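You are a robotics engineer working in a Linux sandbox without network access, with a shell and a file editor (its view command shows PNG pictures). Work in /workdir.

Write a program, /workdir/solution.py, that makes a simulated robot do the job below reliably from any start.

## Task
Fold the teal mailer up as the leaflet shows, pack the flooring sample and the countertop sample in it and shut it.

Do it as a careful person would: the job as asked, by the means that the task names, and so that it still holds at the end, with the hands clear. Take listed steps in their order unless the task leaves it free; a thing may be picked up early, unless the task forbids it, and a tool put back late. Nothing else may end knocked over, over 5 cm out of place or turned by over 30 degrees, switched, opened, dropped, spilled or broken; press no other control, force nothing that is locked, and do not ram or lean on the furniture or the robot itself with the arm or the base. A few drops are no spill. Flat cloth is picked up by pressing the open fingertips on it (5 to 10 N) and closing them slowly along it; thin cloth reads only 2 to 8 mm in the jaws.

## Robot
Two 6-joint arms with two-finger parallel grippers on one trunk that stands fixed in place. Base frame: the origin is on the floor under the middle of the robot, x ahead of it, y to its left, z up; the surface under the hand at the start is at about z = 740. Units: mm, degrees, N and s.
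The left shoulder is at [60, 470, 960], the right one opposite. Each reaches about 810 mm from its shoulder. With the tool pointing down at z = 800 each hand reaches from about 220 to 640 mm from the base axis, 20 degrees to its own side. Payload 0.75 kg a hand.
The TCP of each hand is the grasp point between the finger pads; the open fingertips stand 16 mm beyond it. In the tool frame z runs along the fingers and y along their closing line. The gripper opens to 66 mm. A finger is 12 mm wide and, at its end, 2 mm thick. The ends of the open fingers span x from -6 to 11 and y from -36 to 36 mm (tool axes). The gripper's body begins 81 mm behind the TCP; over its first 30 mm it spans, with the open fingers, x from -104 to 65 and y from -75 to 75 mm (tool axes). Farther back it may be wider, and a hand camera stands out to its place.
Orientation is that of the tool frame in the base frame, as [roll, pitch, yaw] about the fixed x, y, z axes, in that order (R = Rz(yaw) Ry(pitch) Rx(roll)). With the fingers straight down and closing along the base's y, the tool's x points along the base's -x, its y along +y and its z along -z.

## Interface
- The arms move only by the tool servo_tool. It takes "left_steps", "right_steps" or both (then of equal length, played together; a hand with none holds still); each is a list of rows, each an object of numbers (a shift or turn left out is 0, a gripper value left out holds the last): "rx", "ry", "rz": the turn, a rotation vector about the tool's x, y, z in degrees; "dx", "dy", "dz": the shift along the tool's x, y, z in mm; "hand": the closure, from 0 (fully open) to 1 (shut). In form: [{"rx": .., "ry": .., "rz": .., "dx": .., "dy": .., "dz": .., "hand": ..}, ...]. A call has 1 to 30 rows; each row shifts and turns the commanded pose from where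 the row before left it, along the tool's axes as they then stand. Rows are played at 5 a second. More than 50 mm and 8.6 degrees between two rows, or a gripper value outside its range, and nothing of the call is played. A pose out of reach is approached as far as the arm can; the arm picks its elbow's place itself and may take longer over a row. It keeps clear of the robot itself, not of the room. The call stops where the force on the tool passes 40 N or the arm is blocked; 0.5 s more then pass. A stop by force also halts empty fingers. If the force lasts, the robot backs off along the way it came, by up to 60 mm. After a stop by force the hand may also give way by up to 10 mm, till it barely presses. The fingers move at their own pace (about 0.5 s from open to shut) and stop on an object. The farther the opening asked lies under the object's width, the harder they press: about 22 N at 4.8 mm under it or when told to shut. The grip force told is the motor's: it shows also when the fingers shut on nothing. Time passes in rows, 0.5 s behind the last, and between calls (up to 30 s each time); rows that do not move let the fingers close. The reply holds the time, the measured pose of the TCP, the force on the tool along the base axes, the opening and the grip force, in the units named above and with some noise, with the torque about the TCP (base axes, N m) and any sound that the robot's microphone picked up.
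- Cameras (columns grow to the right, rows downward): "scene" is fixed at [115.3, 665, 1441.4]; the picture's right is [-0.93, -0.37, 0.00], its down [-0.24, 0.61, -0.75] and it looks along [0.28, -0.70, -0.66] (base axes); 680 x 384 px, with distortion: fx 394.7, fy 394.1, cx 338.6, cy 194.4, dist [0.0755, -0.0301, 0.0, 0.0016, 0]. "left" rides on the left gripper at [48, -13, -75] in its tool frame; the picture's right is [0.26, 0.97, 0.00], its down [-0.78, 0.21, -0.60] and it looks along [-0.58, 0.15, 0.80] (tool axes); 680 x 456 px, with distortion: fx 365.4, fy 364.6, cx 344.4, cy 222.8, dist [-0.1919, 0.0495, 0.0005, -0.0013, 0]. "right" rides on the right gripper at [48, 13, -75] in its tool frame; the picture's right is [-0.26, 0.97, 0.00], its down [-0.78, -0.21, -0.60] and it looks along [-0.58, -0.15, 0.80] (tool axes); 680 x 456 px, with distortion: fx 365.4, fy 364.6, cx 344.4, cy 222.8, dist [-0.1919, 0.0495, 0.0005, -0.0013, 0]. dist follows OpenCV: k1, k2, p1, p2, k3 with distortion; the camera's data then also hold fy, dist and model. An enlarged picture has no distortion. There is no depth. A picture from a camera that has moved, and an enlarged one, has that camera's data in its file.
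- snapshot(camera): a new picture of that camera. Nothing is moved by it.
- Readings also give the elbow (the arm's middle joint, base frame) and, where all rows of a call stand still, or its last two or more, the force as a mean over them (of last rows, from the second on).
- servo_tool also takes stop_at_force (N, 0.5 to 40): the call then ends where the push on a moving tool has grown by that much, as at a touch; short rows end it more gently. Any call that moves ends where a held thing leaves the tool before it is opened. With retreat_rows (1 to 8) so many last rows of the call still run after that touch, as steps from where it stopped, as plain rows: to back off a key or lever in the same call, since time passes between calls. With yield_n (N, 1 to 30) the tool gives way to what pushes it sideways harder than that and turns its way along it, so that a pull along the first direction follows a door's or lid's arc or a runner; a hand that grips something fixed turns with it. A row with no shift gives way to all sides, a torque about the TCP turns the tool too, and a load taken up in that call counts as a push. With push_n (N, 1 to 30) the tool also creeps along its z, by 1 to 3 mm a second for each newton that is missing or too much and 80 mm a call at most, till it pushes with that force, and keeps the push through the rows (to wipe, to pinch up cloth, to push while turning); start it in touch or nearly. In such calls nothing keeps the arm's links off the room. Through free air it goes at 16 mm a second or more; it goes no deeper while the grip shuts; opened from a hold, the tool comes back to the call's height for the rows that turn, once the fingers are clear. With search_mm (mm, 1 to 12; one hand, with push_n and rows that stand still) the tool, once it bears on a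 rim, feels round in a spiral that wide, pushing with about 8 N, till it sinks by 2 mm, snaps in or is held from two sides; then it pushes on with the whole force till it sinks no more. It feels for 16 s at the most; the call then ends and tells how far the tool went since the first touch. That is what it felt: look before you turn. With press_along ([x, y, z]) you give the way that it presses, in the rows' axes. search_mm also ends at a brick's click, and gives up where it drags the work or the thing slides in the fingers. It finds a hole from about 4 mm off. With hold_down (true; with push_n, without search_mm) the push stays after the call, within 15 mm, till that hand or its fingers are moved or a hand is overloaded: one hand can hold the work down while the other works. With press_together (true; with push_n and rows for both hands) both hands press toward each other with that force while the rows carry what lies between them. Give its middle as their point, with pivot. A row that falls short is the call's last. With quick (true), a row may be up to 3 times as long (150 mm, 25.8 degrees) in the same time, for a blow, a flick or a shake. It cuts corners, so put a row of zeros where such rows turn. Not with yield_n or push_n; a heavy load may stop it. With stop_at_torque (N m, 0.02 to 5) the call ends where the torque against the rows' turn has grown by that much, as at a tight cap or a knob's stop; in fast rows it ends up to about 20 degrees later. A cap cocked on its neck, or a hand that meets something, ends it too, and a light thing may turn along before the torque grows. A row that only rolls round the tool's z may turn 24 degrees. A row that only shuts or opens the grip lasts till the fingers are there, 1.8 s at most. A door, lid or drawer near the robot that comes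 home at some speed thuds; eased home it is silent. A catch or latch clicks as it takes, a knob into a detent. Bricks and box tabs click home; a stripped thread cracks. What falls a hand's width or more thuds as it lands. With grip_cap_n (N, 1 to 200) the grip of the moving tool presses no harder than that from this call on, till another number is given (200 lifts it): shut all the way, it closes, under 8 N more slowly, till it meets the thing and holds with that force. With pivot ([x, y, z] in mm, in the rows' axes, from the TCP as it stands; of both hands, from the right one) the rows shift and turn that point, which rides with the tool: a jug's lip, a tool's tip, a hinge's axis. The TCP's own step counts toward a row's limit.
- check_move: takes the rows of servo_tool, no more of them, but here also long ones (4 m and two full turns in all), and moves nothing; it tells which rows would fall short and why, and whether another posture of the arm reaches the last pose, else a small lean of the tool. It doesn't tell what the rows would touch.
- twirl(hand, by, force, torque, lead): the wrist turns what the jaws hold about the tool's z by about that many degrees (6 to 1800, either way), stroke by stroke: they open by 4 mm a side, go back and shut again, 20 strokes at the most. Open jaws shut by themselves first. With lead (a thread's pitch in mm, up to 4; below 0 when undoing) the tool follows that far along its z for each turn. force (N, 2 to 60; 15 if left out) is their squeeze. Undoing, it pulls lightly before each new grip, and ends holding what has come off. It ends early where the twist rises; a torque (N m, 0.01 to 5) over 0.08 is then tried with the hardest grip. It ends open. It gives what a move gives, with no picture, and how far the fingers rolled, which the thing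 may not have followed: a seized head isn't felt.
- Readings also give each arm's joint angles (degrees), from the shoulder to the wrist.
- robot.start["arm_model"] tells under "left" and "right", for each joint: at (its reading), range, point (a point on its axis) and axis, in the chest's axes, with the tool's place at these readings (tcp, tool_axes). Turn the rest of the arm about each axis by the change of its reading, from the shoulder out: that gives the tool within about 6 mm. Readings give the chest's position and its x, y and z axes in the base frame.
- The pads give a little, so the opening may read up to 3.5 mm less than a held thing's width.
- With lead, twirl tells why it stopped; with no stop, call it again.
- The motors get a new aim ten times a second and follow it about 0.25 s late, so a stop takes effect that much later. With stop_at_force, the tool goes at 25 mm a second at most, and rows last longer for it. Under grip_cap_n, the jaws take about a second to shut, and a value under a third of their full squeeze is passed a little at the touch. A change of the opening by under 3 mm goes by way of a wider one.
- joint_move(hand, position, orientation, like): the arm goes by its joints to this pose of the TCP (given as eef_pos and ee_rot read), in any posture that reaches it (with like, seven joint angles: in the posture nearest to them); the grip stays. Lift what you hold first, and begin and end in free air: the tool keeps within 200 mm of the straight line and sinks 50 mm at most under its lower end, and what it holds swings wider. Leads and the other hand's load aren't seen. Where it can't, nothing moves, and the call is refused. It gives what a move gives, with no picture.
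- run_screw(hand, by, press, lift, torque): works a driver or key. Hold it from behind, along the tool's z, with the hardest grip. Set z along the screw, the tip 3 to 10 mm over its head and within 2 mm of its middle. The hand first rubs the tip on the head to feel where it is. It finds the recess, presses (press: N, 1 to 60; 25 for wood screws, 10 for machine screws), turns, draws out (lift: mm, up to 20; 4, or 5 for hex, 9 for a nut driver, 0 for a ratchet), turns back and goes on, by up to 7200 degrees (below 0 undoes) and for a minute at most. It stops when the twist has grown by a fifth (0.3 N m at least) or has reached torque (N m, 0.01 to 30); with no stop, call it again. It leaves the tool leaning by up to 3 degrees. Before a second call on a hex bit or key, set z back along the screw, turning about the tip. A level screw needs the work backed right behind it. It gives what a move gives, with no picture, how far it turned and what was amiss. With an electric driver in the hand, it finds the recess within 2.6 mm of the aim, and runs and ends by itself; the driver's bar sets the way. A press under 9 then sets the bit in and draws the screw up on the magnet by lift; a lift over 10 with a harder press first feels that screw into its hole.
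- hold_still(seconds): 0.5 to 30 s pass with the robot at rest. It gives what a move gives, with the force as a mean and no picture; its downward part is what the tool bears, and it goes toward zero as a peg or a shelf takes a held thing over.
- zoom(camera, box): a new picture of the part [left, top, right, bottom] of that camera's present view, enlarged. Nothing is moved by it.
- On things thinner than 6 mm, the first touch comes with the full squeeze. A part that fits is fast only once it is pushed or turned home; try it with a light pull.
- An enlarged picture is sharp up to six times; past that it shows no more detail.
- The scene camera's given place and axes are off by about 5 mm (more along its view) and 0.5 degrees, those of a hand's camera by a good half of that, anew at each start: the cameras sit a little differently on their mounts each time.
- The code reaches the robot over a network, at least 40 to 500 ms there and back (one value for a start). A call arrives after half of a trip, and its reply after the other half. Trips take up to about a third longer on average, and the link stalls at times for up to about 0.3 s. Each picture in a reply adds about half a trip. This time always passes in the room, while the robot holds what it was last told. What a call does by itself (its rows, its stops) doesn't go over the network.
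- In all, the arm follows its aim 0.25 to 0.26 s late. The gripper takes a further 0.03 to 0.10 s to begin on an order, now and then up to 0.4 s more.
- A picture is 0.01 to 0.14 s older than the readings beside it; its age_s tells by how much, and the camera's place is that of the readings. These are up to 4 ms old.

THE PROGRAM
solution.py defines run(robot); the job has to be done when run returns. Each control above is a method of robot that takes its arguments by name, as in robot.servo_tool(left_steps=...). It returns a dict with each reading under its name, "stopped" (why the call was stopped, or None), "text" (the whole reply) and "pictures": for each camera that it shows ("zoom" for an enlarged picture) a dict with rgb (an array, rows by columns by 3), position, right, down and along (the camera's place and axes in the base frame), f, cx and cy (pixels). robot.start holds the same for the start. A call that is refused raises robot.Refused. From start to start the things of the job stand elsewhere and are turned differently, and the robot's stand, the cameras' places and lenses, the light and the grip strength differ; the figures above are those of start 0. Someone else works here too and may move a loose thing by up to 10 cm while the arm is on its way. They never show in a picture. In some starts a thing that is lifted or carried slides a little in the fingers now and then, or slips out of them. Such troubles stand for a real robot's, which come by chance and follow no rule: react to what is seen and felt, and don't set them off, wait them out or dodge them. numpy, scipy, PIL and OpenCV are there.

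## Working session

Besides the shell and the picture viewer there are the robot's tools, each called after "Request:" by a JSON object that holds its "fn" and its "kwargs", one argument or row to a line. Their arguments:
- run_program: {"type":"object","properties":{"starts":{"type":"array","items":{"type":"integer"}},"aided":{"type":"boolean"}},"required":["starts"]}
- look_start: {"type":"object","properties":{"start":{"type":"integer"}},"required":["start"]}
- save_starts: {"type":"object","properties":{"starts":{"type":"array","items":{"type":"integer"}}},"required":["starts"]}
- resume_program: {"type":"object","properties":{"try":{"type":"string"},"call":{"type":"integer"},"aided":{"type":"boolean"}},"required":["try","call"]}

Start 0 reads:
t: 0.0
left_eef_pos: [340.8, 95.8, 1022.1]
left_ee_rot: [179.4, -0.4, 179.9]
left_contact_force: [0.0, -0.1, 0.2]
left_wrist_torque: [-0.04, -0.01, -0.03]
left_finger_gap: 66.1
left_finger_force: 0.0
left_joint angles: [53.1, 22.7, 0.0, 65.8, 0.0, 92.3, 53.0]
left_elbow: [163.2, 334.1, 1214.8]
right_eef_pos: [419.6, -272.5, 1023.9]
right_ee_rot: [-179.6, -0.5, -179.9]
right_contact_force: [0.3, -0.1, 0.2]
right_wrist_torque: [0.0, 0.0, 0.03]
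right_finger_gap: 66.2
right_finger_force: 0.1
right_joint angles: [28.8, 10.5, 0.0, 83.4, -0.1, 86.8, 28.7]
right_elbow: [157.6, -415.1, 1243.8]
chest position: [0.2, 0.2, 960.1]
chest axes: [[1.0, 0.0, 0.0], [0.0, 1.0, 0.0], [0.0, 0.0, 1.0]]
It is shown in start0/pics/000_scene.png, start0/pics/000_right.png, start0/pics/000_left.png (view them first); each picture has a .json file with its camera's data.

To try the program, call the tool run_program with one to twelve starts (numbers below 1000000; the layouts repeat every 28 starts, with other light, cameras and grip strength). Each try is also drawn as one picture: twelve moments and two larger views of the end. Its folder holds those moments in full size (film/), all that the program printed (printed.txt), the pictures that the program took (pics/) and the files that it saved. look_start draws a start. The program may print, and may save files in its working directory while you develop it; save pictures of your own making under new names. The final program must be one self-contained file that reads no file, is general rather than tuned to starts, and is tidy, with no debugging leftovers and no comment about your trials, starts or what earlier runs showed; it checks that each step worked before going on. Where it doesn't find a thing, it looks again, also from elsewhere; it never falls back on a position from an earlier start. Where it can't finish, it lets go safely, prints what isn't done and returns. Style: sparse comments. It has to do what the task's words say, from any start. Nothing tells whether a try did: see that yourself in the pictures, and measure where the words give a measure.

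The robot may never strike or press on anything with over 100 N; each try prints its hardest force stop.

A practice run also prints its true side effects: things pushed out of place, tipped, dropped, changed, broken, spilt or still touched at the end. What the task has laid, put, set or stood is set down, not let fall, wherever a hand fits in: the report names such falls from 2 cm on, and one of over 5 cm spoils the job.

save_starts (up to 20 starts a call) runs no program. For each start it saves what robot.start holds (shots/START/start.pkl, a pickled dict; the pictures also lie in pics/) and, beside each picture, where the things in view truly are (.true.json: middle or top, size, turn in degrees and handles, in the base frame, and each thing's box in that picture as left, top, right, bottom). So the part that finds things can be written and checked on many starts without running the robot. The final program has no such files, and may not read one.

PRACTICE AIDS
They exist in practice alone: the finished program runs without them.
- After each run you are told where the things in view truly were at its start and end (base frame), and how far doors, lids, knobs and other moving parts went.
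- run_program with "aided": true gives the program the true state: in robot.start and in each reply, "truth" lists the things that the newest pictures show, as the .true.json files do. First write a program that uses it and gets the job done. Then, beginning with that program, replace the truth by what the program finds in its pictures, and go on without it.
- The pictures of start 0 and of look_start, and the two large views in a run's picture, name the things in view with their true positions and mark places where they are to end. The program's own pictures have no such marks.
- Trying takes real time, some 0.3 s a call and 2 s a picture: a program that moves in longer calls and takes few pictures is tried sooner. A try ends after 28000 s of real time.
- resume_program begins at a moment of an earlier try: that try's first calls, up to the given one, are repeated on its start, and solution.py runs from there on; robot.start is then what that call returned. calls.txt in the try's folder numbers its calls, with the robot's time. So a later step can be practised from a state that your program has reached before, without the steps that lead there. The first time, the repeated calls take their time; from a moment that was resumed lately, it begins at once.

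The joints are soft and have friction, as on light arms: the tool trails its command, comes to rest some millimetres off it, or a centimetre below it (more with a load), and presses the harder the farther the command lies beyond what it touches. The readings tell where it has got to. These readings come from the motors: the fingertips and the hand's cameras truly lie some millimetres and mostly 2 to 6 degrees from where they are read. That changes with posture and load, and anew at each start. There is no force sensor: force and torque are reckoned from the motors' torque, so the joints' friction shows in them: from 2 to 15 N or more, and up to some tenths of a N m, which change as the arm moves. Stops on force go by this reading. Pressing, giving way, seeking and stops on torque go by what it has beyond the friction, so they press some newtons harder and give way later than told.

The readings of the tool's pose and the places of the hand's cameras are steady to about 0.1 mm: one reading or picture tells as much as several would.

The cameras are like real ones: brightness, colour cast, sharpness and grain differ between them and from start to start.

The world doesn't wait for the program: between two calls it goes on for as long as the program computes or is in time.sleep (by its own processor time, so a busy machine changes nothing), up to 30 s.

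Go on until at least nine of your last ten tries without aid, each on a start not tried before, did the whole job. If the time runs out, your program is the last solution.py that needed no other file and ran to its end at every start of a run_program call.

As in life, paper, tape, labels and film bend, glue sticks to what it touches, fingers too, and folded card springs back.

```bash
cd /workdir; ls -laR . | head -50; cat start0/pics/*.json; nproc; free -g; python3 -c "import cv2, scipy, numpy; print(cv2.__version__, scipy.__version__, numpy.__version__)"
```

```text
.:
total 16
drwxr-xr-x  4 agent agent 4096 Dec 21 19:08 .
drwxr-xr-x 22 root  root  4096 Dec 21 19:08 ..
drwxr-xr-x  2 agent agent 4096 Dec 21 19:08 pics
drwxr-xr-x  3 agent agent 4096 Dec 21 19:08 start0

./pics:
total 8
drwxr-xr-x 2 agent agent 4096 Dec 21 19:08 .
drwxr-xr-x 4 agent agent 4096 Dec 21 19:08 ..

./start0:
total 12
drwxr-xr-x 3 agent agent 4096 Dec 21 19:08 .
drwxr-xr-x 4 agent agent 4096 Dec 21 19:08 ..
drwxr-xr-x 2 agent agent 4096 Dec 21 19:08 pics

./start0/pics:
total 1136
drwxr-xr-x 2 agent agent   4096 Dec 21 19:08 .
drwxr-xr-x 3 agent agent   4096 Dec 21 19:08 ..
-rw-r--r-- 1 agent agent    274 Jan  1  1970 000_left.json
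-rw-r--r-- 1 agent agent 385666 Jan  1  1970 000_left.png
-rw-r--r-- 1 agent agent    277 Jan  1  1970 000_right.json
-rw-r--r-- 1 agent agent 379061 Jan  1  1970 000_right.png
-rw-r--r-- 1 agent agent    268 Jan  1  1970 000_scene.json
-rw-r--r-- 1 agent agent 370889 Jan  1  1970 000_scene.png
{"position": [293.9, 81.6, 1097.1], "right": [-0.2538, 0.9671, 0.0125], "down": [0.7812, 0.1974, 0.5921], "along": [0.5703, 0.1601, -0.8057], "f": 365.4, "cx": 344.4, "cy": 222.8, "fy": 364.6, "dist": [-0.1919, 0.0495, 0.0005, -0.0013, 0], "model": "radial", "age_s": 0.102}{"position": [370.9, -259.8, 1098.9], "right": [0.255, 0.9669, -0.0089], "down": [0.7817, -0.2007, 0.5904], "along": [0.5691, -0.1575, -0.8071], "f": 365.4, "cx": 344.4, "cy": 222.8, "fy": 364.6, "dist": [-0.1919, 0.0495, 0.0005, -0.0013, 0], "model": "radial", "age_s": 0.087}{"position": [115.3, 665.0, 1441.4], "right": [-0.93, -0.3676, 0.0], "down": [-0.2427, 0.6141, -0.751], "along": [0.276, -0.6985, -0.6603], "f": 394.7, "cx": 338.6, "cy": 194.4, "fy": 394.1, "dist": [0.0755, -0.0301, 0.0, 0.0016, 0], "model": "radial", "age_s": 0.112}2
               total        used        free      shared  buff/cache   available
Mem:               3           0           3           0           0           3
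Swap:              0           0           0
4.12.0 1.16.1 2.3.5
```

View /workdir/start0/pics/000_scene.png

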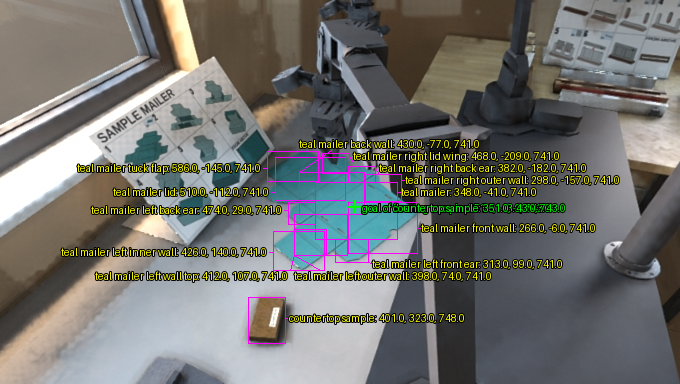

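View /workdir/start0/pics/000_right.png

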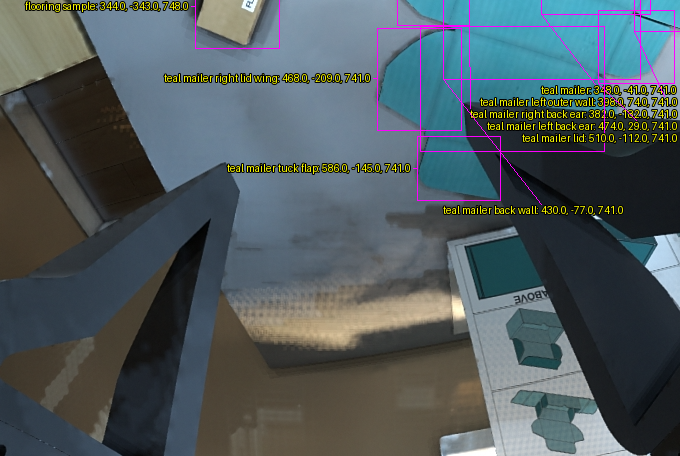

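View /workdir/start0/pics/000_left.png

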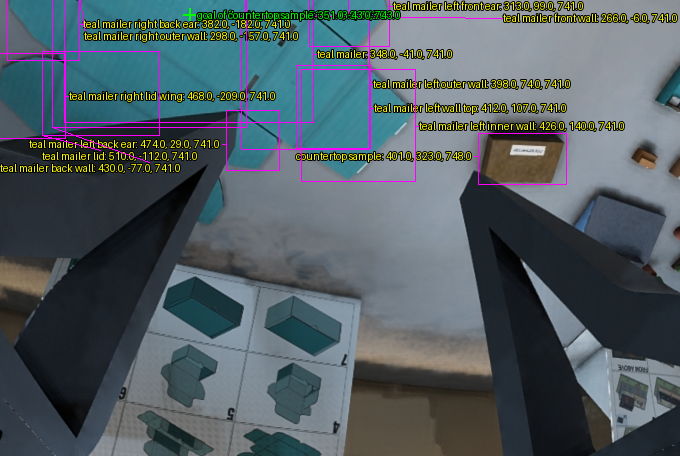

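Request:
{"fn": "save_starts", "kwargs": {
  "starts": [0,1,2,3,4,5,6,7,8,9,10,11,12,13,14,15,16,17,18,19]
}}

```text
shots/0: start.pkl, pics/000_scene.true.json, pics/000_right.true.json, pics/000_left.true.json
shots/1: start.pkl, pics/000_scene.true.json, pics/000_right.true.json, pics/000_left.true.json
shots/2: start.pkl, pics/000_scene.true.json, pics/000_right.true.json, pics/000_left.true.json
shots/3: start.pkl, pics/000_scene.true.json, pics/000_right.true.json, pics/000_left.true.json
shots/4: start.pkl, pics/000_scene.true.json, pics/000_right.true.json, pics/000_left.true.json
shots/5: start.pkl, pics/000_scene.true.json, pics/000_right.true.json, pics/000_left.true.json
shots/6: start.pkl, pics/000_scene.true.json, pics/000_right.true.json, pics/000_left.true.json
shots/7: start.pkl, pics/000_scene.true.json, pics/000_right.true.json, pics/000_left.true.json
shots/8: start.pkl, pics/000_scene.true.json, pics/000_right.true.json, pics/000_left.true.json
shots/9: start.pkl, pics/000_scene.true.json, pics/000_right.true.json, pics/000_left.true.json
shots/10: start.pkl, pics/000_scene.true.json, pics/000_right.true.json, pics/000_left.true.json
shots/11: start.pkl, pics/000_scene.true.json, pics/000_right.true.json, pics/000_left.true.json
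shots/12: start.pkl, pics/000_scene.true.json, pics/000_right.true.json, pics/000_left.true.json
shots/13: start.pkl, pics/000_scene.true.json, pics/000_right.true.json, pics/000_left.true.json
shots/14: start.pkl, pics/000_scene.true.json, pics/000_right.true.json, pics/000_left.true.json
shots/15: start.pkl, pics/000_scene.true.json, pics/000_right.true.json, pics/000_left.true.json
shots/16: start.pkl, pics/000_scene.true.json, pics/000_right.true.json, pics/000_left.true.json
shots/17: start.pkl, pics/000_scene.true.json, pics/000_right.true.json, pics/000_left.true.json
shots/18: start.pkl, pics/000_scene.true.json, pics/000_right.true.json, pics/000_left.true.json
shots/19: start.pkl, pics/000_scene.true.json, pics/000_right.true.json, pics/000_left.true.json
```

Request:
{"fn": "save_starts", "kwargs": {
  "starts": [20,21,22,23,24,25,26,27]
}}

```text
shots/20: start.pkl, pics/000_scene.true.json, pics/000_right.true.json, pics/000_left.true.json
shots/21: start.pkl, pics/000_scene.true.json, pics/000_right.true.json, pics/000_left.true.json
shots/22: start.pkl, pics/000_scene.true.json, pics/000_right.true.json, pics/000_left.true.json
shots/23: start.pkl, pics/000_scene.true.json, pics/000_right.true.json, pics/000_left.true.json
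shots/24: start.pkl, pics/000_scene.true.json, pics/000_right.true.json, pics/000_left.true.json
shots/25: start.pkl, pics/000_scene.true.json, pics/000_right.true.json, pics/000_left.true.json
shots/26: start.pkl, pics/000_scene.true.json, pics/000_right.true.json, pics/000_left.true.json
shots/27: start.pkl, pics/000_scene.true.json, pics/000_right.true.json, pics/000_left.true.json
```

```bash
cd /workdir; ls shots/0 shots/0/pics; cat shots/0/pics/000_scene.true.json; echo; python3 -c "
import pickle
s=pickle.load(open('shots/0/start.pkl','rb'))
for k,v in s.items():
    if k=='pictures':
        for c,p in v.items(): print(c,{a:(b if a!='rgb' else b.shape) for a,b in p.items()})
    else: print(k,repr(v))
"
```

```text
shots/0:
pics
start.pkl

shots/0/pics:
000_left.json
000_left.png
000_left.true.json
000_right.json
000_right.png
000_right.true.json
000_scene.json
000_scene.png
000_scene.true.json
{"time_s": 0.0, "things": [{"name": "teal mailer", "centre": [348.0, -41.0, 741.0], "size": [186.0, 113.0, 3.0], "yaw": -113.0, "tilt": 0, "foot_top_z": [740.0, 743.0], "box": [315, 182, 397, 239]}, {"name": "flooring sample", "centre": [344.0, -343.0, 748.0], "size": [100.0, 48.0, 16.0], "yaw": 141.0, "tilt": 0, "foot_top_z": [740.0, 756.0]}, {"name": "teal mailer inside", "top": [351.0, -43.0, 743.0], "size": [142.0, 86.0], "yaw": -113.0}, {"name": "countertop sample", "centre": [401.0, 323.0, 748.0], "size": [85.0, 52.0, 17.0], "yaw": -73.0, "tilt": 0, "foot_top_z": [740.0, 757.0], "box": [248, 297, 285, 343]}, {"name": "teal mailer left front ear", "centre": [313.0, 99.0, 741.0], "handles": [[324.0, 115.0, 741.0]], "moves": "turns", "axis": [0.92, -0.4, 0.0], "pivot": [301.0, 77.0, 741.0], "now": -0.0, "shut_open": [90.0, 0.0], "box": [335, 239, 368, 262]}, {"name":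 "teal mailer left outer wall", "centre": [398.0, 74.0, 741.0], "moves": "turns", "axis": [0.92, -0.4, 0.0], "pivot": [385.0, 44.0, 741.0], "now": -0.0, "shut_open": [90.0, 0.0], "box": [294, 214, 347, 255]}, {"name": "teal mailer left wall top", "centre": [412.0, 107.0, 741.0], "moves": "turns", "axis": [0.92, -0.4, 0.0], "pivot": [411.0, 104.0, 741.0], "now": 0.0, "shut_open": [90.0, 0.0], "box": [294, 229, 326, 255]}, {"name": "teal mailer right lid wing", "centre": [468.0, -209.0, 741.0], "handles": [[468.0, -235.0, 741.0]], "moves": "turns", "axis": [-0.92, 0.4, 0.0], "pivot": [476.0, -186.0, 741.0], "now": 0.0, "shut_open": [90.0, 0.0], "box": [322, 153, 349, 173]}, {"name": "teal mailer left inner wall", "centre": [426.0, 140.0, 741.0], "handles": [[436.0, 162.0, 741.0]], "moves": "turns", "axis": [0.92, -0.4, 0.0], "pivot": [414.0, 110.0, 741.0], "now": 0.0, "shut_open": [90.0, 0.0], "box": [273, 231, 324, 270]}, {"name": "teal mailer right back ear", "centre": [382.0, -182.0, 741.0], "handles": [[371.0, -198.0, 741.0]], "moves": "turns", "axis": [-0.92, 0.4, 0.0], "pivot": [394.0, -160.0, 741.0], "now": 0.0, "shut_open": [90.0, 0.0], "box": [348, 166, 375, 182]}, {"name": "teal mailer front wall", "centre": [266.0, -6.0, 741.0], "moves": "turns", "axis": [0.4, 0.92, 0.0], "pivot": [296.0, -19.0, 741.0], "now": 0.0, "shut_open": [90.0, 0.0], "box": [348, 202, 417, 253]}, {"name": "teal mailer left back ear", "centre": [474.0, 29.0, 741.0], "handles": [[478.0, 49.0, 741.0]], "moves": "turns", "axis": [0.92, -0.4, 0.0], "pivot": [466.0, 5.0, 741.0], "now": 0.0, "shut_open": [90.0, 0.0], "box": [288, 202, 315, 224]}, {"name": "teal mailer right outer wall", "centre": [298.0, -157.0, 741.0], "moves": "turns", "axis": [-0.92, 0.4, 0.0], "pivot": [311.0, -127.0, 741.0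], "now": -0.0, "shut_open": [90.0, 0.0], "box": [365, 174, 401, 201]}, {"name": "teal mailer lid", "centre": [510.0, -112.0, 741.0], "moves": "turns", "axis": [-0.4, -0.92, 0.0], "pivot": [459.0, -90.0, 741.0], "now": -0.0, "shut_open": [90.0, 0.0], "box": [275, 157, 345, 200]}, {"name": "teal mailer back wall", "centre": [430.0, -77.0, 741.0], "moves": "turns", "axis": [-0.4, -0.92, 0.0], "pivot": [400.0, -64.0, 741.0], "now": -0.0, "shut_open": [90.0, 0.0], "box": [299, 172, 364, 214]}, {"name": "teal mailer tuck flap", "centre": [586.0, -145.0, 741.0], "handles": [[606.0, -153.0, 741.0]], "moves": "turns", "axis": [-0.4, -0.92, 0.0], "pivot": [560.0, -133.0, 741.0], "now": -0.0, "shut_open": [90.0, 0.0], "box": [267, 151, 318, 181]}]}
stopped None
text 't: 0.0\nleft_eef_pos: [340.8, 95.8, 1022.1]\nleft_ee_rot: [179.4, -0.4, 179.9]\nleft_contact_force: [0.0, -0.1, 0.2]\nleft_wrist_torque: [-0.04, -0.01, -0.03]\nleft_finger_gap: 66.1\nleft_finger_force: 0.0\nleft_joint angles: [53.1, 22.7, 0.0, 65.8, 0.0, 92.3, 53.0]\nleft_elbow: [163.2, 334.1, 1214.8]\nright_eef_pos: [419.6, -272.5, 1023.9]\nright_ee_rot: [-179.6, -0.5, -179.9]\nright_contact_force: [0.3, -0.1, 0.2]\nright_wrist_torque: [0.0, 0.0, 0.03]\nright_finger_gap: 66.2\nright_finger_force: 0.1\nright_joint angles: [28.8, 10.5, 0.0, 83.4, -0.1, 86.8, 28.7]\nright_elbow: [157.6, -415.1, 1243.8]\nchest position: [0.2, 0.2, 960.1]\nchest axes: [[1.0, 0.0, 0.0], [0.0, 1.0, 0.0], [0.0, 0.0, 1.0]]'
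t 0.0
left_eef_pos [340.8, 95.8, 1022.1]
left_ee_rot [179.4, -0.4, 179.9]
left_contact_force [0.0, -0.1, 0.2]
left_wrist_torque [-0.04, -0.01, -0.03]
left_finger_gap 66.1
left_finger_force 0.0
left_joint angles [53.1, 22.7, 0.0, 65.8, 0.0, 92.3, 53.0]
left_elbow [163.2, 334.1, 1214.8]
right_eef_pos [419.6, -272.5, 1023.9]
right_ee_rot [-179.6, -0.5, -179.9]
right_contact_force [0.3, -0.1, 0.2]
right_wrist_torque [0.0, 0.0, 0.03]
right_finger_gap 66.2
right_finger_force 0.1
right_joint angles [28.8, 10.5, 0.0, 83.4, -0.1, 86.8, 28.7]
right_elbow [157.6, -415.1, 1243.8]
chest position [0.2, 0.2, 960.1]
chest axes [[1.0, 0.0, 0.0], [0.0, 1.0, 0.0], [0.0, 0.0, 1.0]]
scene {'position': array([ 115.3,  665. , 1441.4]), 'right': array([-0.93  , -0.3676,  0.    ]), 'down': array([-0.2427,  0.6141, -0.751 ]), 'along': array([ 0.276 , -0.6985, -0.6603]), 'f': 394.7, 'cx': 338.6, 'cy': 194.4, 'fy': 394.1, 'dist': array([ 0.0755, -0.0301,  0.    ,  0.0016,  0.    ]), 'model': 'radial', 'age_s': 0.112, 'rgb': (384, 680, 3)}
right {'position': array([ 370.9, -259.8, 1098.9]), 'right': array([ 0.255 ,  0.9669, -0.0089]), 'down': array([ 0.7817, -0.2007,  0.5904]), 'along': array([ 0.5691, -0.1575, -0.8071]), 'f': 365.4, 'cx': 344.4, 'cy': 222.8, 'fy': 364.6, 'dist': array([-0.1919,  0.0495,  0.0005, -0.0013,  0.    ]), 'model': 'radial', 'age_s': 0.087, 'rgb': (456, 680, 3)}
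left {'position': array([ 293.9,   81.6, 1097.1]), 'right': array([-0.2538,  0.9671,  0.0125]), 'down': array([0.7812, 0.1974, 0.5921]), 'along': array([ 0.5703,  0.1601, -0.8057]), 'f': 365.4, 'cx': 344.4, 'cy': 222.8, 'fy': 364.6, 'dist': array([-0.1919,  0.0495,  0.0005, -0.0013,  0.    ]), 'model': 'radial', 'age_s': 0.102, 'rgb': (456, 680, 3)}
arm_model {'left': {'at': [53.11, 22.68, 0.0, 65.77, 0.03, 92.32, 52.97], 'range': [[-175.0, 175.0], [-104.0, 70.0], [0.0, 0.0], [2.0, 178.0], [-175.0, 175.0], [-105.0, 126.0], [-175.0, 175.0]], 'point': [[60.0, 470.0, -48.0], [60.0, 470.0, 0.0], [60.0, 470.0, 0.0], [162.4, 333.5, 253.8], [282.4, 173.6, 259.2], [342.5, 93.7, 261.9], [341.6, 94.8, 157.2]], 'axis': [[0.0, 0.0, -1.0], [0.7998, 0.6003, 0.0], [0.0, 0.0, 0.0], [0.7998, 0.6003, 0.0], [-0.6001, 0.7995, -0.027], [0.7998, 0.6003, -0.0005], [0.0085, -0.0105, 0.9999]], 'slides': [False, False, False, False, False, False, False], 'tcp': [340.8, 95.8, 62.2], 'tool_axes': [[-1.0, 0.0016, 0.0077], [0.0017, 0.9999, 0.0105], [-0.0077, 0.0105, -0.9999]]}, 'right': {'at': [28.81, 10.5, 0.0, 83.42, -0.06, 86.77, 28.7], 'range': [[-175.0, 175.0], [-104.0, 70.0], [0.0, 0.0], [2.0, 178.0], [-175.0, 175.0], [-105.0, 126.0], [-175.0, 175.0]], 'point': [[60.0, -470.0, -48.1], [60.0, -470.0, 0.0], [60.0, -470.0, 0.0], [159.2, -415.4, 284.1], [334.0, -319.3, 270.5], [421.4, -271.2, 263.6], [420.4, -271.9, 158.9]], 'axis': [[0.0, 0.0, 1.0], [-0.4819, 0.8762, 0.0], [0.0, 0.0, 0.0], [-0.4819, 0.8762, 0.0], [0.8742, 0.4808, -0.0684], [-0.482, 0.8762, -0.0011], [-0.01, -0.0067, -0.9999]], 'slides': [False, False, False, False, False, False, False], 'tcp': [419.5, -272.5, 63.9], 'tool_axes': [[-1.0, -0.0012, 0.0092], [-0.0013, 1.0, -0.0067], [-0.0092, -0.0067, -0.9999]]}}
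```

View /workdir/shots/0/pics/000_scene.png

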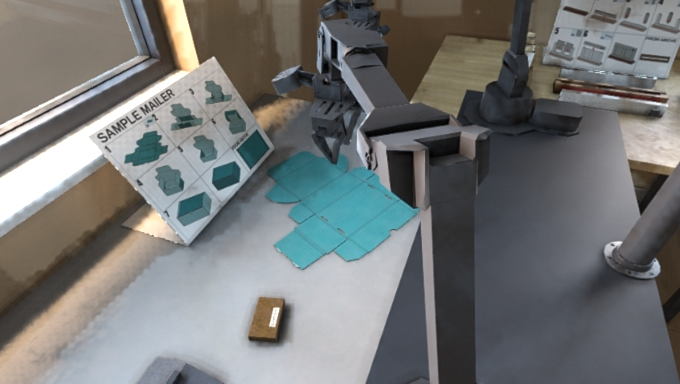

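```bash
cd /workdir; mkdir -p dev; cat > dev/ov.py <<'E'
import json,numpy as np,glob
from PIL import Image, ImageDraw
for s in range(28):
    th={}
    for c in ['scene','left','right']:
        for t in json.load(open(f'shots/{s}/pics/000_{c}.true.json'))['things']: th.setdefault(t['name'],t)
    m=[t for n,t in th.items() if n.endswith('mailer')][0]
    ins=[t for n,t in th.items() if n.endswith('inside')]
    print(s,m['name'],m['centre'],m['size'],m['yaw'],ins[0]['size'] if ins else None,'|',[(n,t['centre'],t['size'],t['yaw']) for n,t in th.items() if 'mailer' not in n])
for k in range(2):
    W=Image.new('RGB',(680*3,384*5))
    for i in range(14):
        s=k*14+i
        im=Image.open(f'shots/{s}/pics/000_scene.png').convert('RGB'); ImageDraw.Draw(im).text((5,5),str(s),fill='red',font_size=30)
        W.paste(im,(680*(i%3),384*(i//3)))
    W.save(f'dev/ov{k}.png')
E
python3 dev/ov.py
```

```text
0 teal mailer [348.0, -41.0, 741.0] [186.0, 113.0, 3.0] -113.0 [142.0, 86.0] | [('flooring sample', [344.0, -343.0, 748.0], [100.0, 48.0, 16.0], 141.0), ('countertop sample', [401.0, 323.0, 748.0], [85.0, 52.0, 17.0], -73.0)]
1 teal mailer [296.0, 4.0, 741.0] [186.0, 113.0, 3.0] -89.0 [142.0, 86.0] | [('flooring sample', [421.0, -326.0, 748.0], [100.0, 48.0, 16.0], 71.0), ('countertop sample', [317.0, 360.0, 748.0], [85.0, 52.0, 17.0], 180.0)]
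2 teal mailer [341.0, -97.0, 741.0] [186.0, 113.0, 3.0] -91.0 [142.0, 86.0] | [('flooring sample', [419.0, -410.0, 748.0], [100.0, 48.0, 16.0], 38.0), ('countertop sample', [379.0, 246.0, 748.0], [85.0, 52.0, 17.0], -151.0)]
3 teal mailer [310.0, -31.0, 741.0] [186.0, 113.0, 3.0] -95.0 [142.0, 86.0] | [('flooring sample', [430.0, -350.0, 748.0], [100.0, 48.0, 16.0], 126.0), ('countertop sample', [243.0, 302.0, 748.0], [85.0, 52.0, 17.0], 23.0)]
4 teal mailer [339.0, 38.0, 741.0] [186.0, 113.0, 3.0] -89.0 [142.0, 86.0] | [('flooring sample', [428.0, -337.0, 748.0], [100.0, 48.0, 16.0], 99.0), ('countertop sample', [332.0, 350.0, 748.0], [85.0, 52.0, 17.0], 54.0)]
5 teal mailer [279.0, 18.0, 741.0] [186.0, 113.0, 3.0] -74.0 [142.0, 86.0] | [('flooring sample', [258.0, -291.0, 748.0], [100.0, 48.0, 16.0], -12.0), ('countertop sample', [266.0, 419.0, 748.0], [85.0, 52.0, 17.0], 51.0)]
6 teal mailer [307.0, 96.0, 741.0] [186.0, 113.0, 3.0] -101.0 [142.0, 86.0] | [('flooring sample', [481.0, -273.0, 748.0], [100.0, 48.0, 16.0], -179.0), ('countertop sample', [512.0, 276.0, 748.0], [85.0, 52.0, 17.0], 131.0)]
7 teal mailer [266.0, 39.0, 741.0] [186.0, 113.0, 3.0] -65.0 [142.0, 86.0] | [('flooring sample', [365.0, -328.0, 748.0], [100.0, 48.0, 16.0], -120.0), ('countertop sample', [334.0, 384.0, 748.0], [85.0, 52.0, 17.0], -114.0)]
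8 teal mailer [297.0, -21.0, 741.0] [186.0, 113.0, 3.0] -98.0 [142.0, 86.0] | [('flooring sample', [379.0, -298.0, 748.0], [100.0, 48.0, 16.0], -175.0), ('countertop sample', [347.0, 301.0, 748.0], [85.0, 52.0, 17.0], 83.0)]
9 teal mailer [338.0, 37.0, 741.0] [186.0, 113.0, 3.0] -122.0 [142.0, 86.0] | [('flooring sample', [397.0, -308.0, 748.0], [100.0, 48.0, 16.0], 5.0), ('countertop sample', [482.0, 334.0, 748.0], [85.0, 52.0, 17.0], 132.0)]
10 teal mailer [366.0, -87.0, 741.0] [186.0, 113.0, 3.0] -110.0 [142.0, 86.0] | [('flooring sample', [309.0, -405.0, 748.0], [100.0, 48.0, 16.0], 111.0), ('countertop sample', [348.0, 295.0, 748.0], [85.0, 52.0, 17.0], 149.0)]
11 teal mailer [340.0, 5.0, 741.0] [186.0, 113.0, 3.0] -114.0 [142.0, 86.0] | [('flooring sample', [353.0, -331.0, 748.0], [100.0, 48.0, 16.0], -22.0), ('countertop sample', [436.0, 327.0, 748.0], [85.0, 52.0, 17.0], 149.0)]
12 teal mailer [322.0, -44.0, 741.0] [186.0, 113.0, 3.0] -92.0 [142.0, 86.0] | [('flooring sample', [402.0, -410.0, 748.0], [100.0, 48.0, 16.0], -54.0), ('countertop sample', [360.0, 273.0, 748.0], [85.0, 52.0, 17.0], 92.0)]
13 teal mailer [360.0, -5.0, 741.0] [186.0, 113.0, 3.0] -123.0 [142.0, 86.0] | [('flooring sample', [360.0, -343.0, 748.0], [100.0, 48.0, 16.0], 90.0), ('countertop sample', [363.0, 391.0, 748.0], [85.0, 52.0, 17.0], 24.0)]
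14 teal mailer [324.0, -26.0, 741.0] [186.0, 113.0, 3.0] -111.0 [142.0, 86.0] | [('flooring sample', [413.0, -332.0, 748.0], [100.0, 48.0, 16.0], -70.0), ('countertop sample', [383.0, 283.0, 748.0], [85.0, 52.0, 17.0], -147.0)]
15 teal mailer [307.0, 1.0, 741.0] [186.0, 113.0, 3.0] -125.0 [142.0, 86.0] | [('flooring sample', [410.0, -291.0, 748.0], [100.0, 48.0, 16.0], -167.0), ('countertop sample', [362.0, 267.0, 748.0], [85.0, 52.0, 17.0], 167.0)]
16 teal mailer [311.0, 49.0, 741.0] [186.0, 113.0, 3.0] -59.0 [142.0, 86.0] | [('flooring sample', [427.0, -345.0, 748.0], [100.0, 48.0, 16.0], 152.0), ('countertop sample', [309.0, 287.0, 748.0], [85.0, 52.0, 17.0], 102.0)]
17 teal mailer [357.0, -156.0, 741.0] [186.0, 113.0, 3.0] -59.0 [142.0, 86.0] | [('flooring sample', [280.0, -412.0, 748.0], [100.0, 48.0, 16.0], 41.0), ('countertop sample', [367.0, 248.0, 748.0], [85.0, 52.0, 17.0], -45.0)]
18 teal mailer [284.0, -19.0, 741.0] [186.0, 113.0, 3.0] -60.0 [142.0, 86.0] | [('flooring sample', [427.0, -374.0, 748.0], [100.0, 48.0, 16.0], 117.0), ('countertop sample', [293.0, 401.0, 748.0], [85.0, 52.0, 17.0], 93.0)]
19 teal mailer [255.0, -82.0, 741.0] [186.0, 113.0, 3.0] -111.0 [142.0, 86.0] | [('flooring sample', [454.0, -344.0, 748.0], [100.0, 48.0, 16.0], 153.0), ('countertop sample', [351.0, 316.0, 748.0], [85.0, 52.0, 17.0], 77.0)]
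20 teal mailer [323.0, -119.0, 741.0] [186.0, 113.0, 3.0] -88.0 [142.0, 86.0] | [('flooring sample', [510.0, -439.0, 748.0], [100.0, 48.0, 16.0], -96.0), ('countertop sample', [374.0, 225.0, 748.0], [85.0, 52.0, 17.0], -163.0)]
21 teal mailer [363.0, 26.0, 741.0] [186.0, 113.0, 3.0] -122.0 [142.0, 86.0] | [('flooring sample', [488.0, -333.0, 748.0], [100.0, 48.0, 16.0], -29.0), ('countertop sample', [503.0, 323.0, 748.0], [85.0, 52.0, 17.0], 45.0)]
22 teal mailer [387.0, -100.0, 741.0] [186.0, 113.0, 3.0] -127.0 [142.0, 86.0] | [('flooring sample', [377.0, -360.0, 748.0], [100.0, 48.0, 16.0], -101.0), ('countertop sample', [365.0, 251.0, 748.0], [85.0, 52.0, 17.0], 93.0)]
23 teal mailer [327.0, -26.0, 741.0] [186.0, 113.0, 3.0] -71.0 [142.0, 86.0] | [('flooring sample', [336.0, -321.0, 748.0], [100.0, 48.0, 16.0], -147.0), ('countertop sample', [441.0, 322.0, 748.0], [85.0, 52.0, 17.0], -157.0)]
24 teal mailer [368.0, -34.0, 741.0] [186.0, 113.0, 3.0] -115.0 [142.0, 86.0] | [('flooring sample', [510.0, -342.0, 748.0], [100.0, 48.0, 16.0], -143.0), ('countertop sample', [493.0, 309.0, 748.0], [85.0, 52.0, 17.0], -1.0)]
25 teal mailer [277.0, 22.0, 741.0] [186.0, 113.0, 3.0] -91.0 [142.0, 86.0] | [('flooring sample', [361.0, -307.0, 748.0], [100.0, 48.0, 16.0], 111.0), ('countertop sample', [229.0, 374.0, 748.0], [85.0, 52.0, 17.0], 131.0)]
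26 teal mailer [352.0, -38.0, 741.0] [186.0, 113.0, 3.0] -112.0 [142.0, 86.0] | [('flooring sample', [400.0, -388.0, 748.0], [100.0, 48.0, 16.0], 14.0), ('countertop sample', [499.0, 331.0, 748.0], [85.0, 52.0, 17.0], -177.0)]
27 teal mailer [308.0, -41.0, 741.0] [186.0, 113.0, 3.0] -101.0 [142.0, 86.0] | [('flooring sample', [281.0, -379.0, 748.0], [100.0, 48.0, 16.0], -148.0), ('countertop sample', [434.0, 256.0, 748.0], [85.0, 52.0, 17.0], 171.0)]
```

View /workdir/dev/ov0.png

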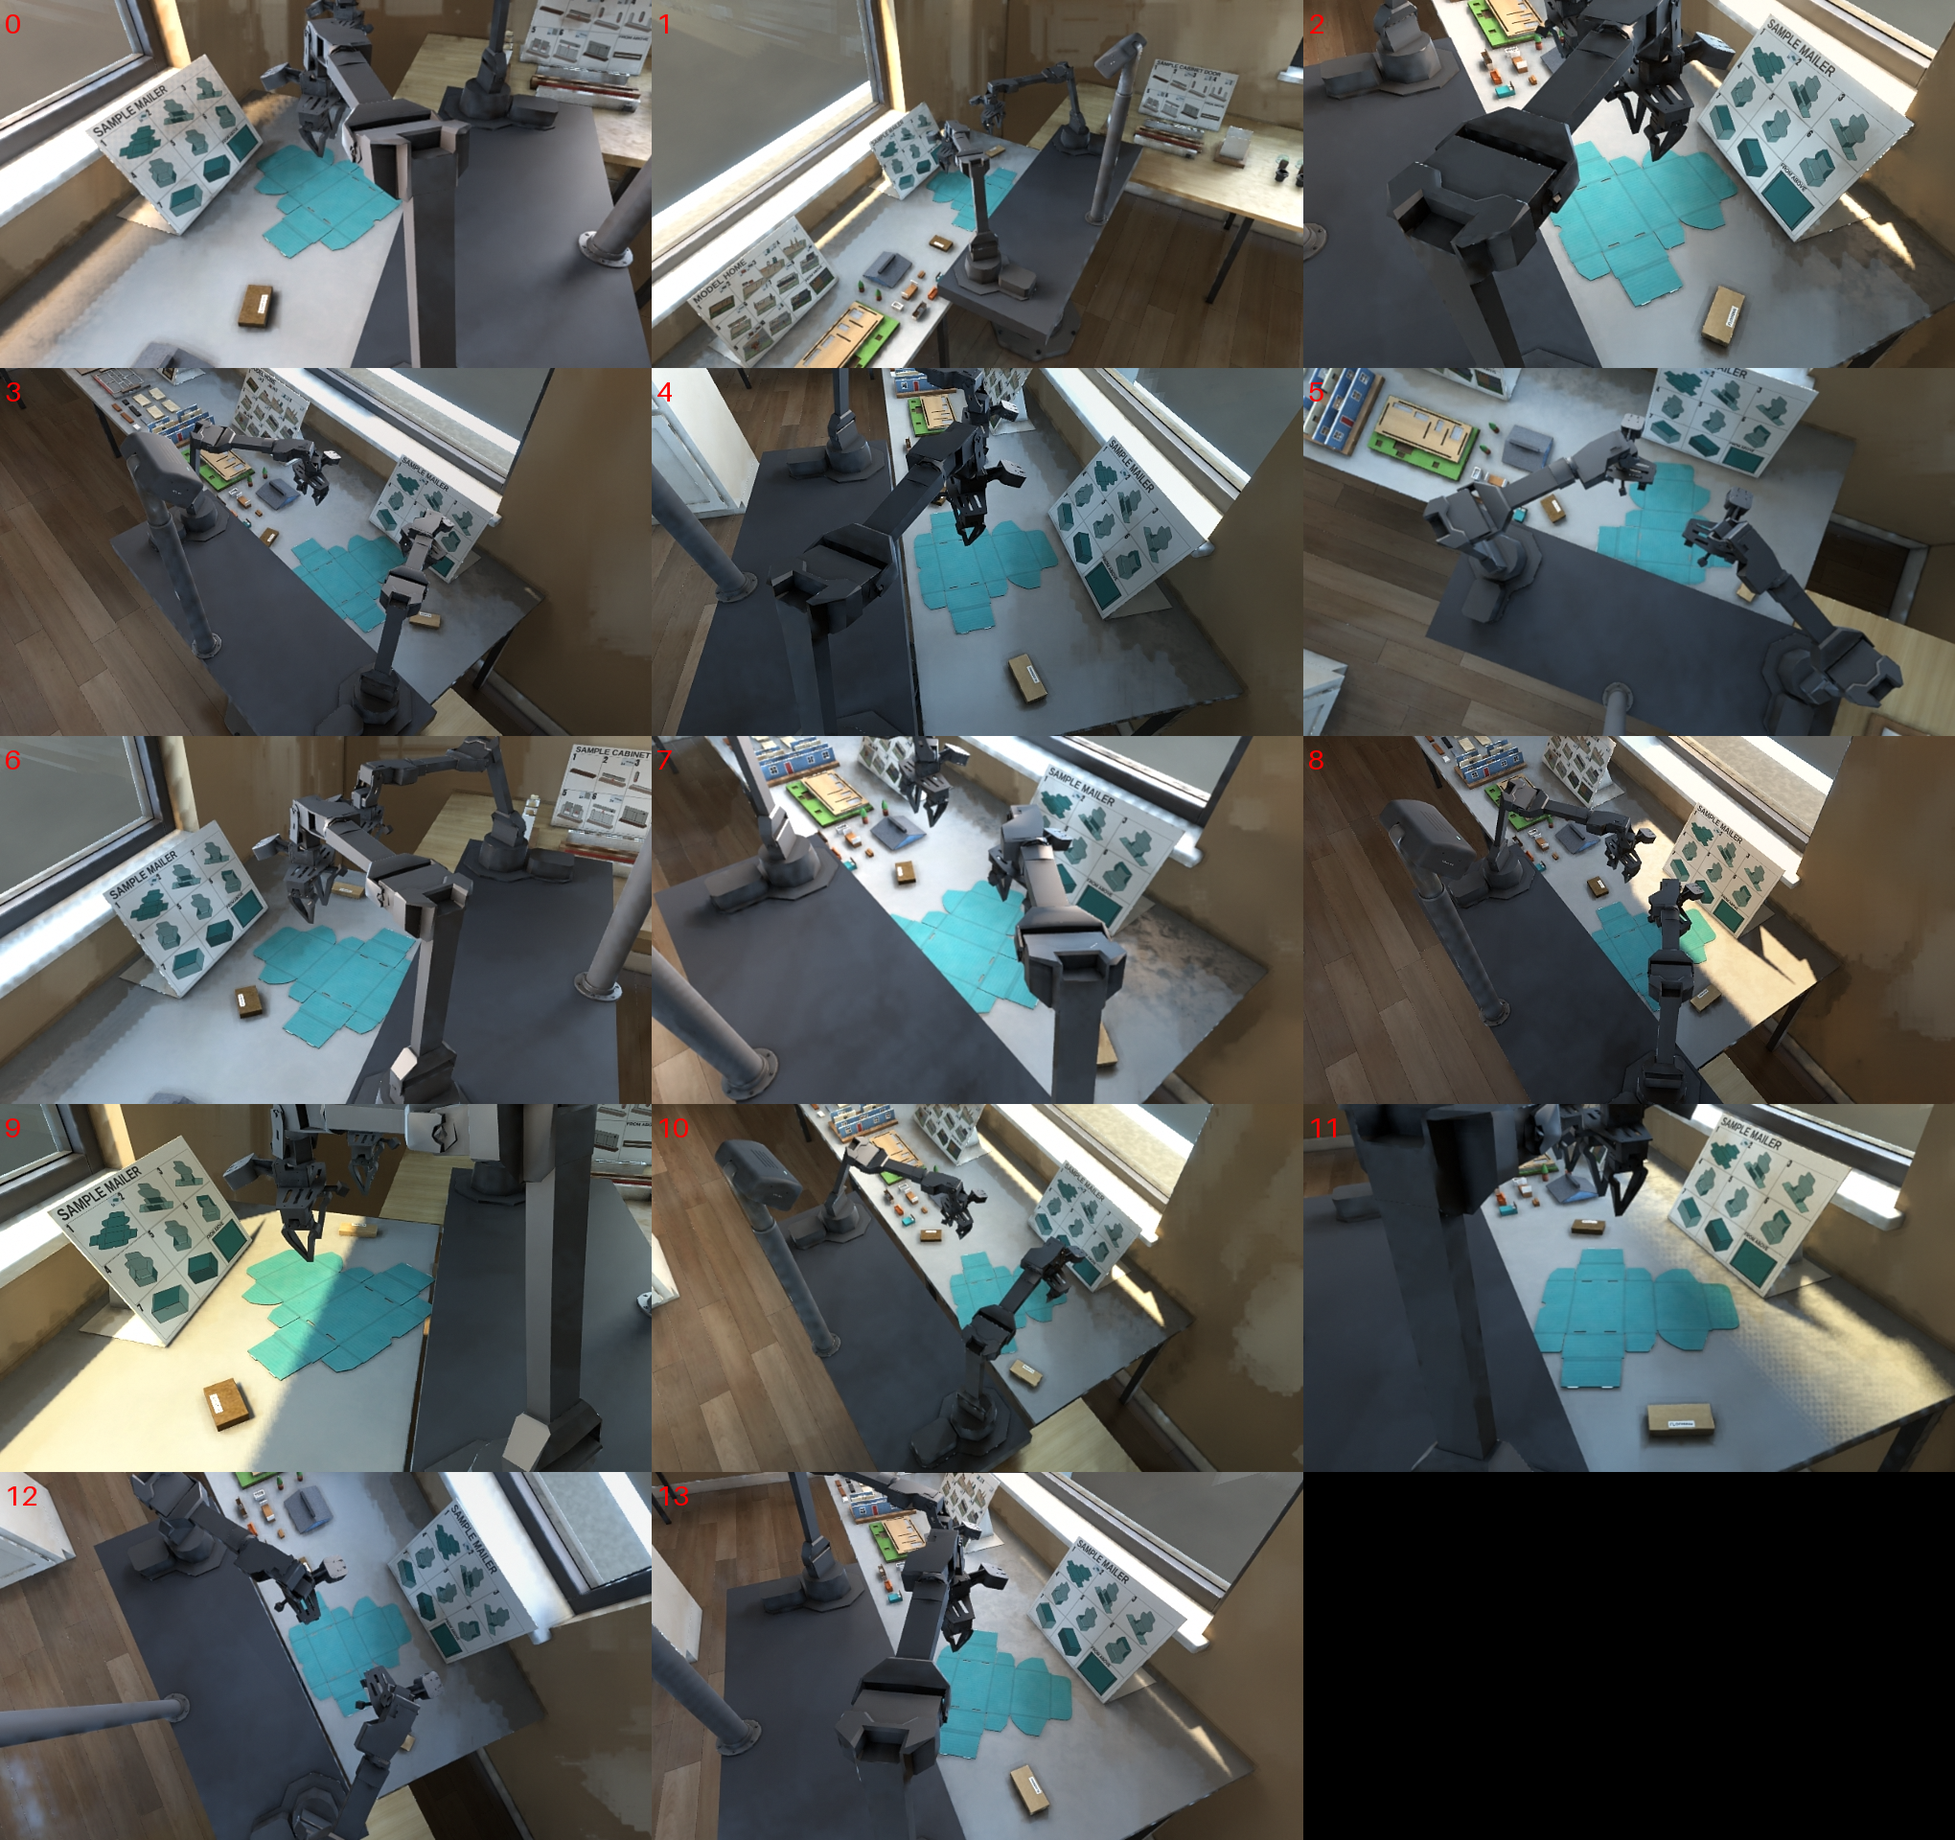

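```bash
cd /workdir; cat > solution.py <<'E'
import numpy as np, cv2, time
from scipy.spatial.transform import Rotation as Rot
def pose(r,h): return np.array(r[h+'_eef_pos']), Rot.from_euler('xyz',r[h+'_ee_rot'],degrees=True).as_matrix()
def rows(p0,R0,p1,R1):
    rv=Rot.from_matrix(R0.T@R1).as_rotvec()
    n=int(max(1,np.ceil(np.linalg.norm(p1-p0)/30),np.ceil(np.degrees(np.linalg.norm(rv))/7)))
    out=[];R=R0
    for i in range(n):
        d=R.T@(p1-p0)/n; w=np.degrees(rv)/n
        out.append(dict(dx=d[0],dy=d[1],dz=d[2],rx=w[0],ry=w[1],rz=w[2])); R=R@Rot.from_rotvec(rv/n).as_matrix()
    return out
def run(robot):
    r=robot.start
    print([m for m in dir(robot) if not m.startswith('_')])
    print(r.get('truth'))
    R0=np.diag([-1.,1,-1])
    p,R=pose(r,'left')
    r=robot.servo_tool(left_steps=rows(p,R,np.array([380,-30,1000.]),Rot.from_euler('y',-15,degrees=True).as_matrix()@R0))
    print(r['text'], r.keys(), r['pictures'].keys())
    r=robot.snapshot(camera='left'); print(r['text'],r.keys())
    for b in ([170,100,510,330],[100,200,400,400],[250,200,550,400]):
        r=robot.zoom(camera='left',box=b); print(r['text'],{k:(v if k!='rgb' else v.shape) for k,v in r['pictures']['zoom'].items()})
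    r=robot.zoom(camera='scene',box=[80,50,290,250])
    r=robot.hold_still(seconds=0.5)
    p,R=pose(r,'left')
    r=robot.servo_tool(left_steps=rows(p,R,np.array([380,0,1080.]),Rot.from_euler('y',30,degrees=True).as_matrix()@R0))
    print(r['text'])
    r=robot.snapshot(camera='left')
    r=robot.snapshot(camera='scene')
    print(robot.check_move(left_steps=[dict(dz=100),dict(dx=-600)])['text'])
E
```

```text
(no output)
```

Request:
{"fn": "run_program", "kwargs": {
  "starts": [0],
  "aided": true
}}

```text
start 0: the program ran to its end; ended at 7 s after 11 calls; force stops 0; side effects: none; picture: runs/003_start0/film.png
truly, at the start (base frame, mm): teal mailer middle [348.0, -41.0, 741.0], turned -113.0 degrees; flooring sample middle [344.0, -343.0, 748.0], turned 141.0 degrees; teal mailer inside top [351.0, -43.0, 743.0], turned -113.0 degrees; countertop sample middle [401.0, 323.0, 748.0], turned -73.0 degrees; teal mailer left front ear middle [313.0, 99.0, 741.0], turned to -0.0 degrees (shut 90.0, open 0.0); teal mailer left outer wall middle [398.0, 74.0, 741.0], turned to -0.0 degrees (shut 90.0, open 0.0); teal mailer left wall top middle [412.0, 107.0, 741.0], turned to 0.0 degrees (shut 90.0, open 0.0); teal mailer right lid wing middle [468.0, -209.0, 741.0], turned to 0.0 degrees (shut 90.0, open 0.0); teal mailer left inner wall middle [426.0, 140.0, 741.0], turned to 0.0 degrees (shut 90.0, open 0.0); teal mailer right back ear middle [382.0, -182.0, 741.0], turned to 0.0 degrees (shut 90.0, open 0.0); teal mailer front wall middle [266.0, -6.0, 741.0], turned to 0.0 degrees (shut 90.0, open 0.0); teal mailer left back ear middle [474.0, 29.0, 741.0], turned to 0.0 degrees (shut 90.0, open 0.0); teal mailer right outer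 wall middle [298.0, -157.0, 741.0], turned to -0.0 degrees (shut 90.0, open 0.0); teal mailer lid middle [510.0, -112.0, 741.0], turned to -0.0 degrees (shut 90.0, open 0.0); teal mailer back wall middle [430.0, -77.0, 741.0], turned to -0.0 degrees (shut 90.0, open 0.0); teal mailer tuck flap middle [586.0, -145.0, 741.0], turned to -0.0 degrees (shut 90.0, open 0.0)
truly, at the end (base frame, mm): teal mailer middle [348.0, -41.0, 741.0], turned -113.0 degrees; flooring sample middle [344.0, -343.0, 748.0], turned 141.0 degrees; teal mailer inside top [351.0, -43.0, 743.0], turned -113.0 degrees; countertop sample middle [401.0, 323.0, 748.0], turned -73.0 degrees; teal mailer back wall middle [430.0, -77.0, 741.0], turned to -0.0 degrees (shut 90.0, open 0.0); teal mailer left outer wall middle [398.0, 74.0, 741.0], turned to -0.0 degrees (shut 90.0, open 0.0); teal mailer left back ear middle [474.0, 29.0, 741.0], turned to 0.0 degrees (shut 90.0, open 0.0); teal mailer front wall middle [266.0, -6.0, 741.0], turned to 0.0 degrees (shut 90.0, open 0.0); teal mailer left wall top middle [412.0, 107.0, 741.0], turned to 0.0 degrees (shut 90.0, open 0.0); teal mailer left front ear middle [313.0, 99.0, 741.0], turned to -0.0 degrees (shut 90.0, open 0.0); teal mailer right lid wing middle [468.0, -209.0, 741.0], turned to 0.0 degrees (shut 90.0, open 0.0); teal mailer right back ear middle [382.0, -182.0, 741.0], turned to 0.0 degrees (shut 90.0, open 0.0); teal mailer left inner wall middle [426.0, 140.0, 741.0], turned to 0.0 degrees (shut 90.0, open 0.0); teal mailer lid middle [510.0, -112.0, 741.0], turned to -0.0 degrees (shut 90.0, open 0.0); teal mailer left lid wing middle [552.0, -14.0, 741.0], turned to 0.0 degrees (shut 90.0, open 0.0); teal mailer tuck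 flap middle [586.0, -145.0, 741.0], turned to -0.0 degrees (shut 90.0, open 0.0)
truly, parts that move: teal mailer left front ear turns from 90 (shut) to 0 (open) degrees: -0 at the start, -0 to -0 on the way, -0 at the end; teal mailer left outer wall turns from 90 (shut) to 0 (open) degrees: -0 at the start, -0 to -0 on the way, -0 at the end; teal mailer left wall top turns from 90 (shut) to 0 (open) degrees: 0 at the start, 0 to 0 on the way, 0 at the end; teal mailer right lid wing turns from 90 (shut) to 0 (open) degrees: 0 at the start, 0 to 0 on the way, 0 at the end; teal mailer left inner wall turns from 90 (shut) to 0 (open) degrees: 0 at the start, 0 to 0 on the way, 0 at the end; teal mailer right back ear turns from 90 (shut) to 0 (open) degrees: 0 at the start, 0 to 0 on the way, 0 at the end; teal mailer front wall turns from 90 (shut) to 0 (open) degrees: 0 at the start, 0 to 0 on the way, 0 at the end; teal mailer left back ear turns from 90 (shut) to 0 (open) degrees: 0 at the start, 0 to 0 on the way, 0 at the end
 'text', 't', 'left_eef_pos', 'left_ee_rot', 'left_contact_force', 'left_wrist_torque', 'left_finger_gap', 'left_finger_force', 'left_joint angles', 'left_elbow', 'left hand out of reach, approached as far as the arm can', 'right_eef_pos', 'right_ee_rot', 'right_contact_force', 'right_wrist_torque', 'right_finger_gap', 'right_finger_force', 'right_joint angles', 'right_elbow', "left joints allow a turn about the tool's z of", 'chest position', 'chest axes', 'truth', 'pictures']) dict_keys([])
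taken dict_keys(['stopped', 'text', 'taken', 'truth', 'pictures'])
1.85 times; it has an f, cx and cy of its own {'position': array([ 312.3,  -30.9, 1066.9]), 'right': array([-0.2517,  0.9655, -0.0674]), 'down': array([0.6137, 0.213 , 0.7603]), 'along': array([ 0.7484,  0.15  , -0.6461]), 'f': 676.0, 'cx': 348.5, 'cy': 244.1, 'age_s': 0.114, 'rgb': (455, 680, 3)}
1.99 times; it has an f, cx and cy of its own {'position': array([ 312.3,  -30.9, 1066.9]), 'right': array([-0.2517,  0.9655, -0.0675]), 'down': array([0.6136, 0.2131, 0.7603]), 'along': array([ 0.7484,  0.1499, -0.646 ]), 'f': 726.2, 'cx': 560.3, 'cy': 49.9, 'age_s': 0.089, 'rgb': (455, 680, 3)}
2.03 times; it has an f, cx and cy of its own {'position': array([ 312.3,  -30.9, 1067. ]), 'right': array([-0.2516,  0.9655, -0.0677]), 'down': array([0.6135, 0.2132, 0.7604]), 'along': array([ 0.7485,  0.1498, -0.646 ]), 'f': 742.4, 'cx': 206.1, 'cy': 49.6, 'age_s': 0.099, 'rgb': (455, 680, 3)}
t: 6.3
left_eef_pos: [375.8, -17.9, 1006.2]
left_ee_rot: [-179.5, 13.6, -179.7]
left_contact_force: [-1.4, 3.9, 0.1]
left_wrist_torque: [-0.27, -0.11, -0.05]
left_finger_gap: 66.1
left_finger_force: 0.0
left_joint angles: [61.1, 53.8, 0.0, 14.4, -12.0, 104.4, 57.5]
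left_elbow: [196.1, 227.0, 1088.5]
left hand out of reach, approached as far as the arm can: row 1 (row 1: the arm is stretched; short by 11.0 mm and 6.0 degrees)
right_eef_pos: [419.6, -272.7, 1024.1]
right_ee_rot: [-179.5, -0.5, -179.9]
right_contact_force: [-1.0, -1.5, 0.1]
right_wrist_torque: [0.12, -0.13, 0.0]
right_finger_gap: 66.2
right_finger_force: 0.0
right_joint angles: [28.8, 10.5, 0.0, 83.4, -0.2, 86.8, 28.7]
right_elbow: [157.6, -415.1, 1243.8]
left joints allow a turn about the tool's z of: [230.0, -110.0]
chest position: [0.2, 0.2, 960.1]
chest axes: [[1.0, 0.0, 0.0], [0.0, 1.0, 0.0], [0.0, 0.0, 1.0]]
left hand would fall short: row 2 (row 2: the arm is stretched; short by 561.0 mm and 0.0 degrees; no clear posture reaches the last pose from here)
```

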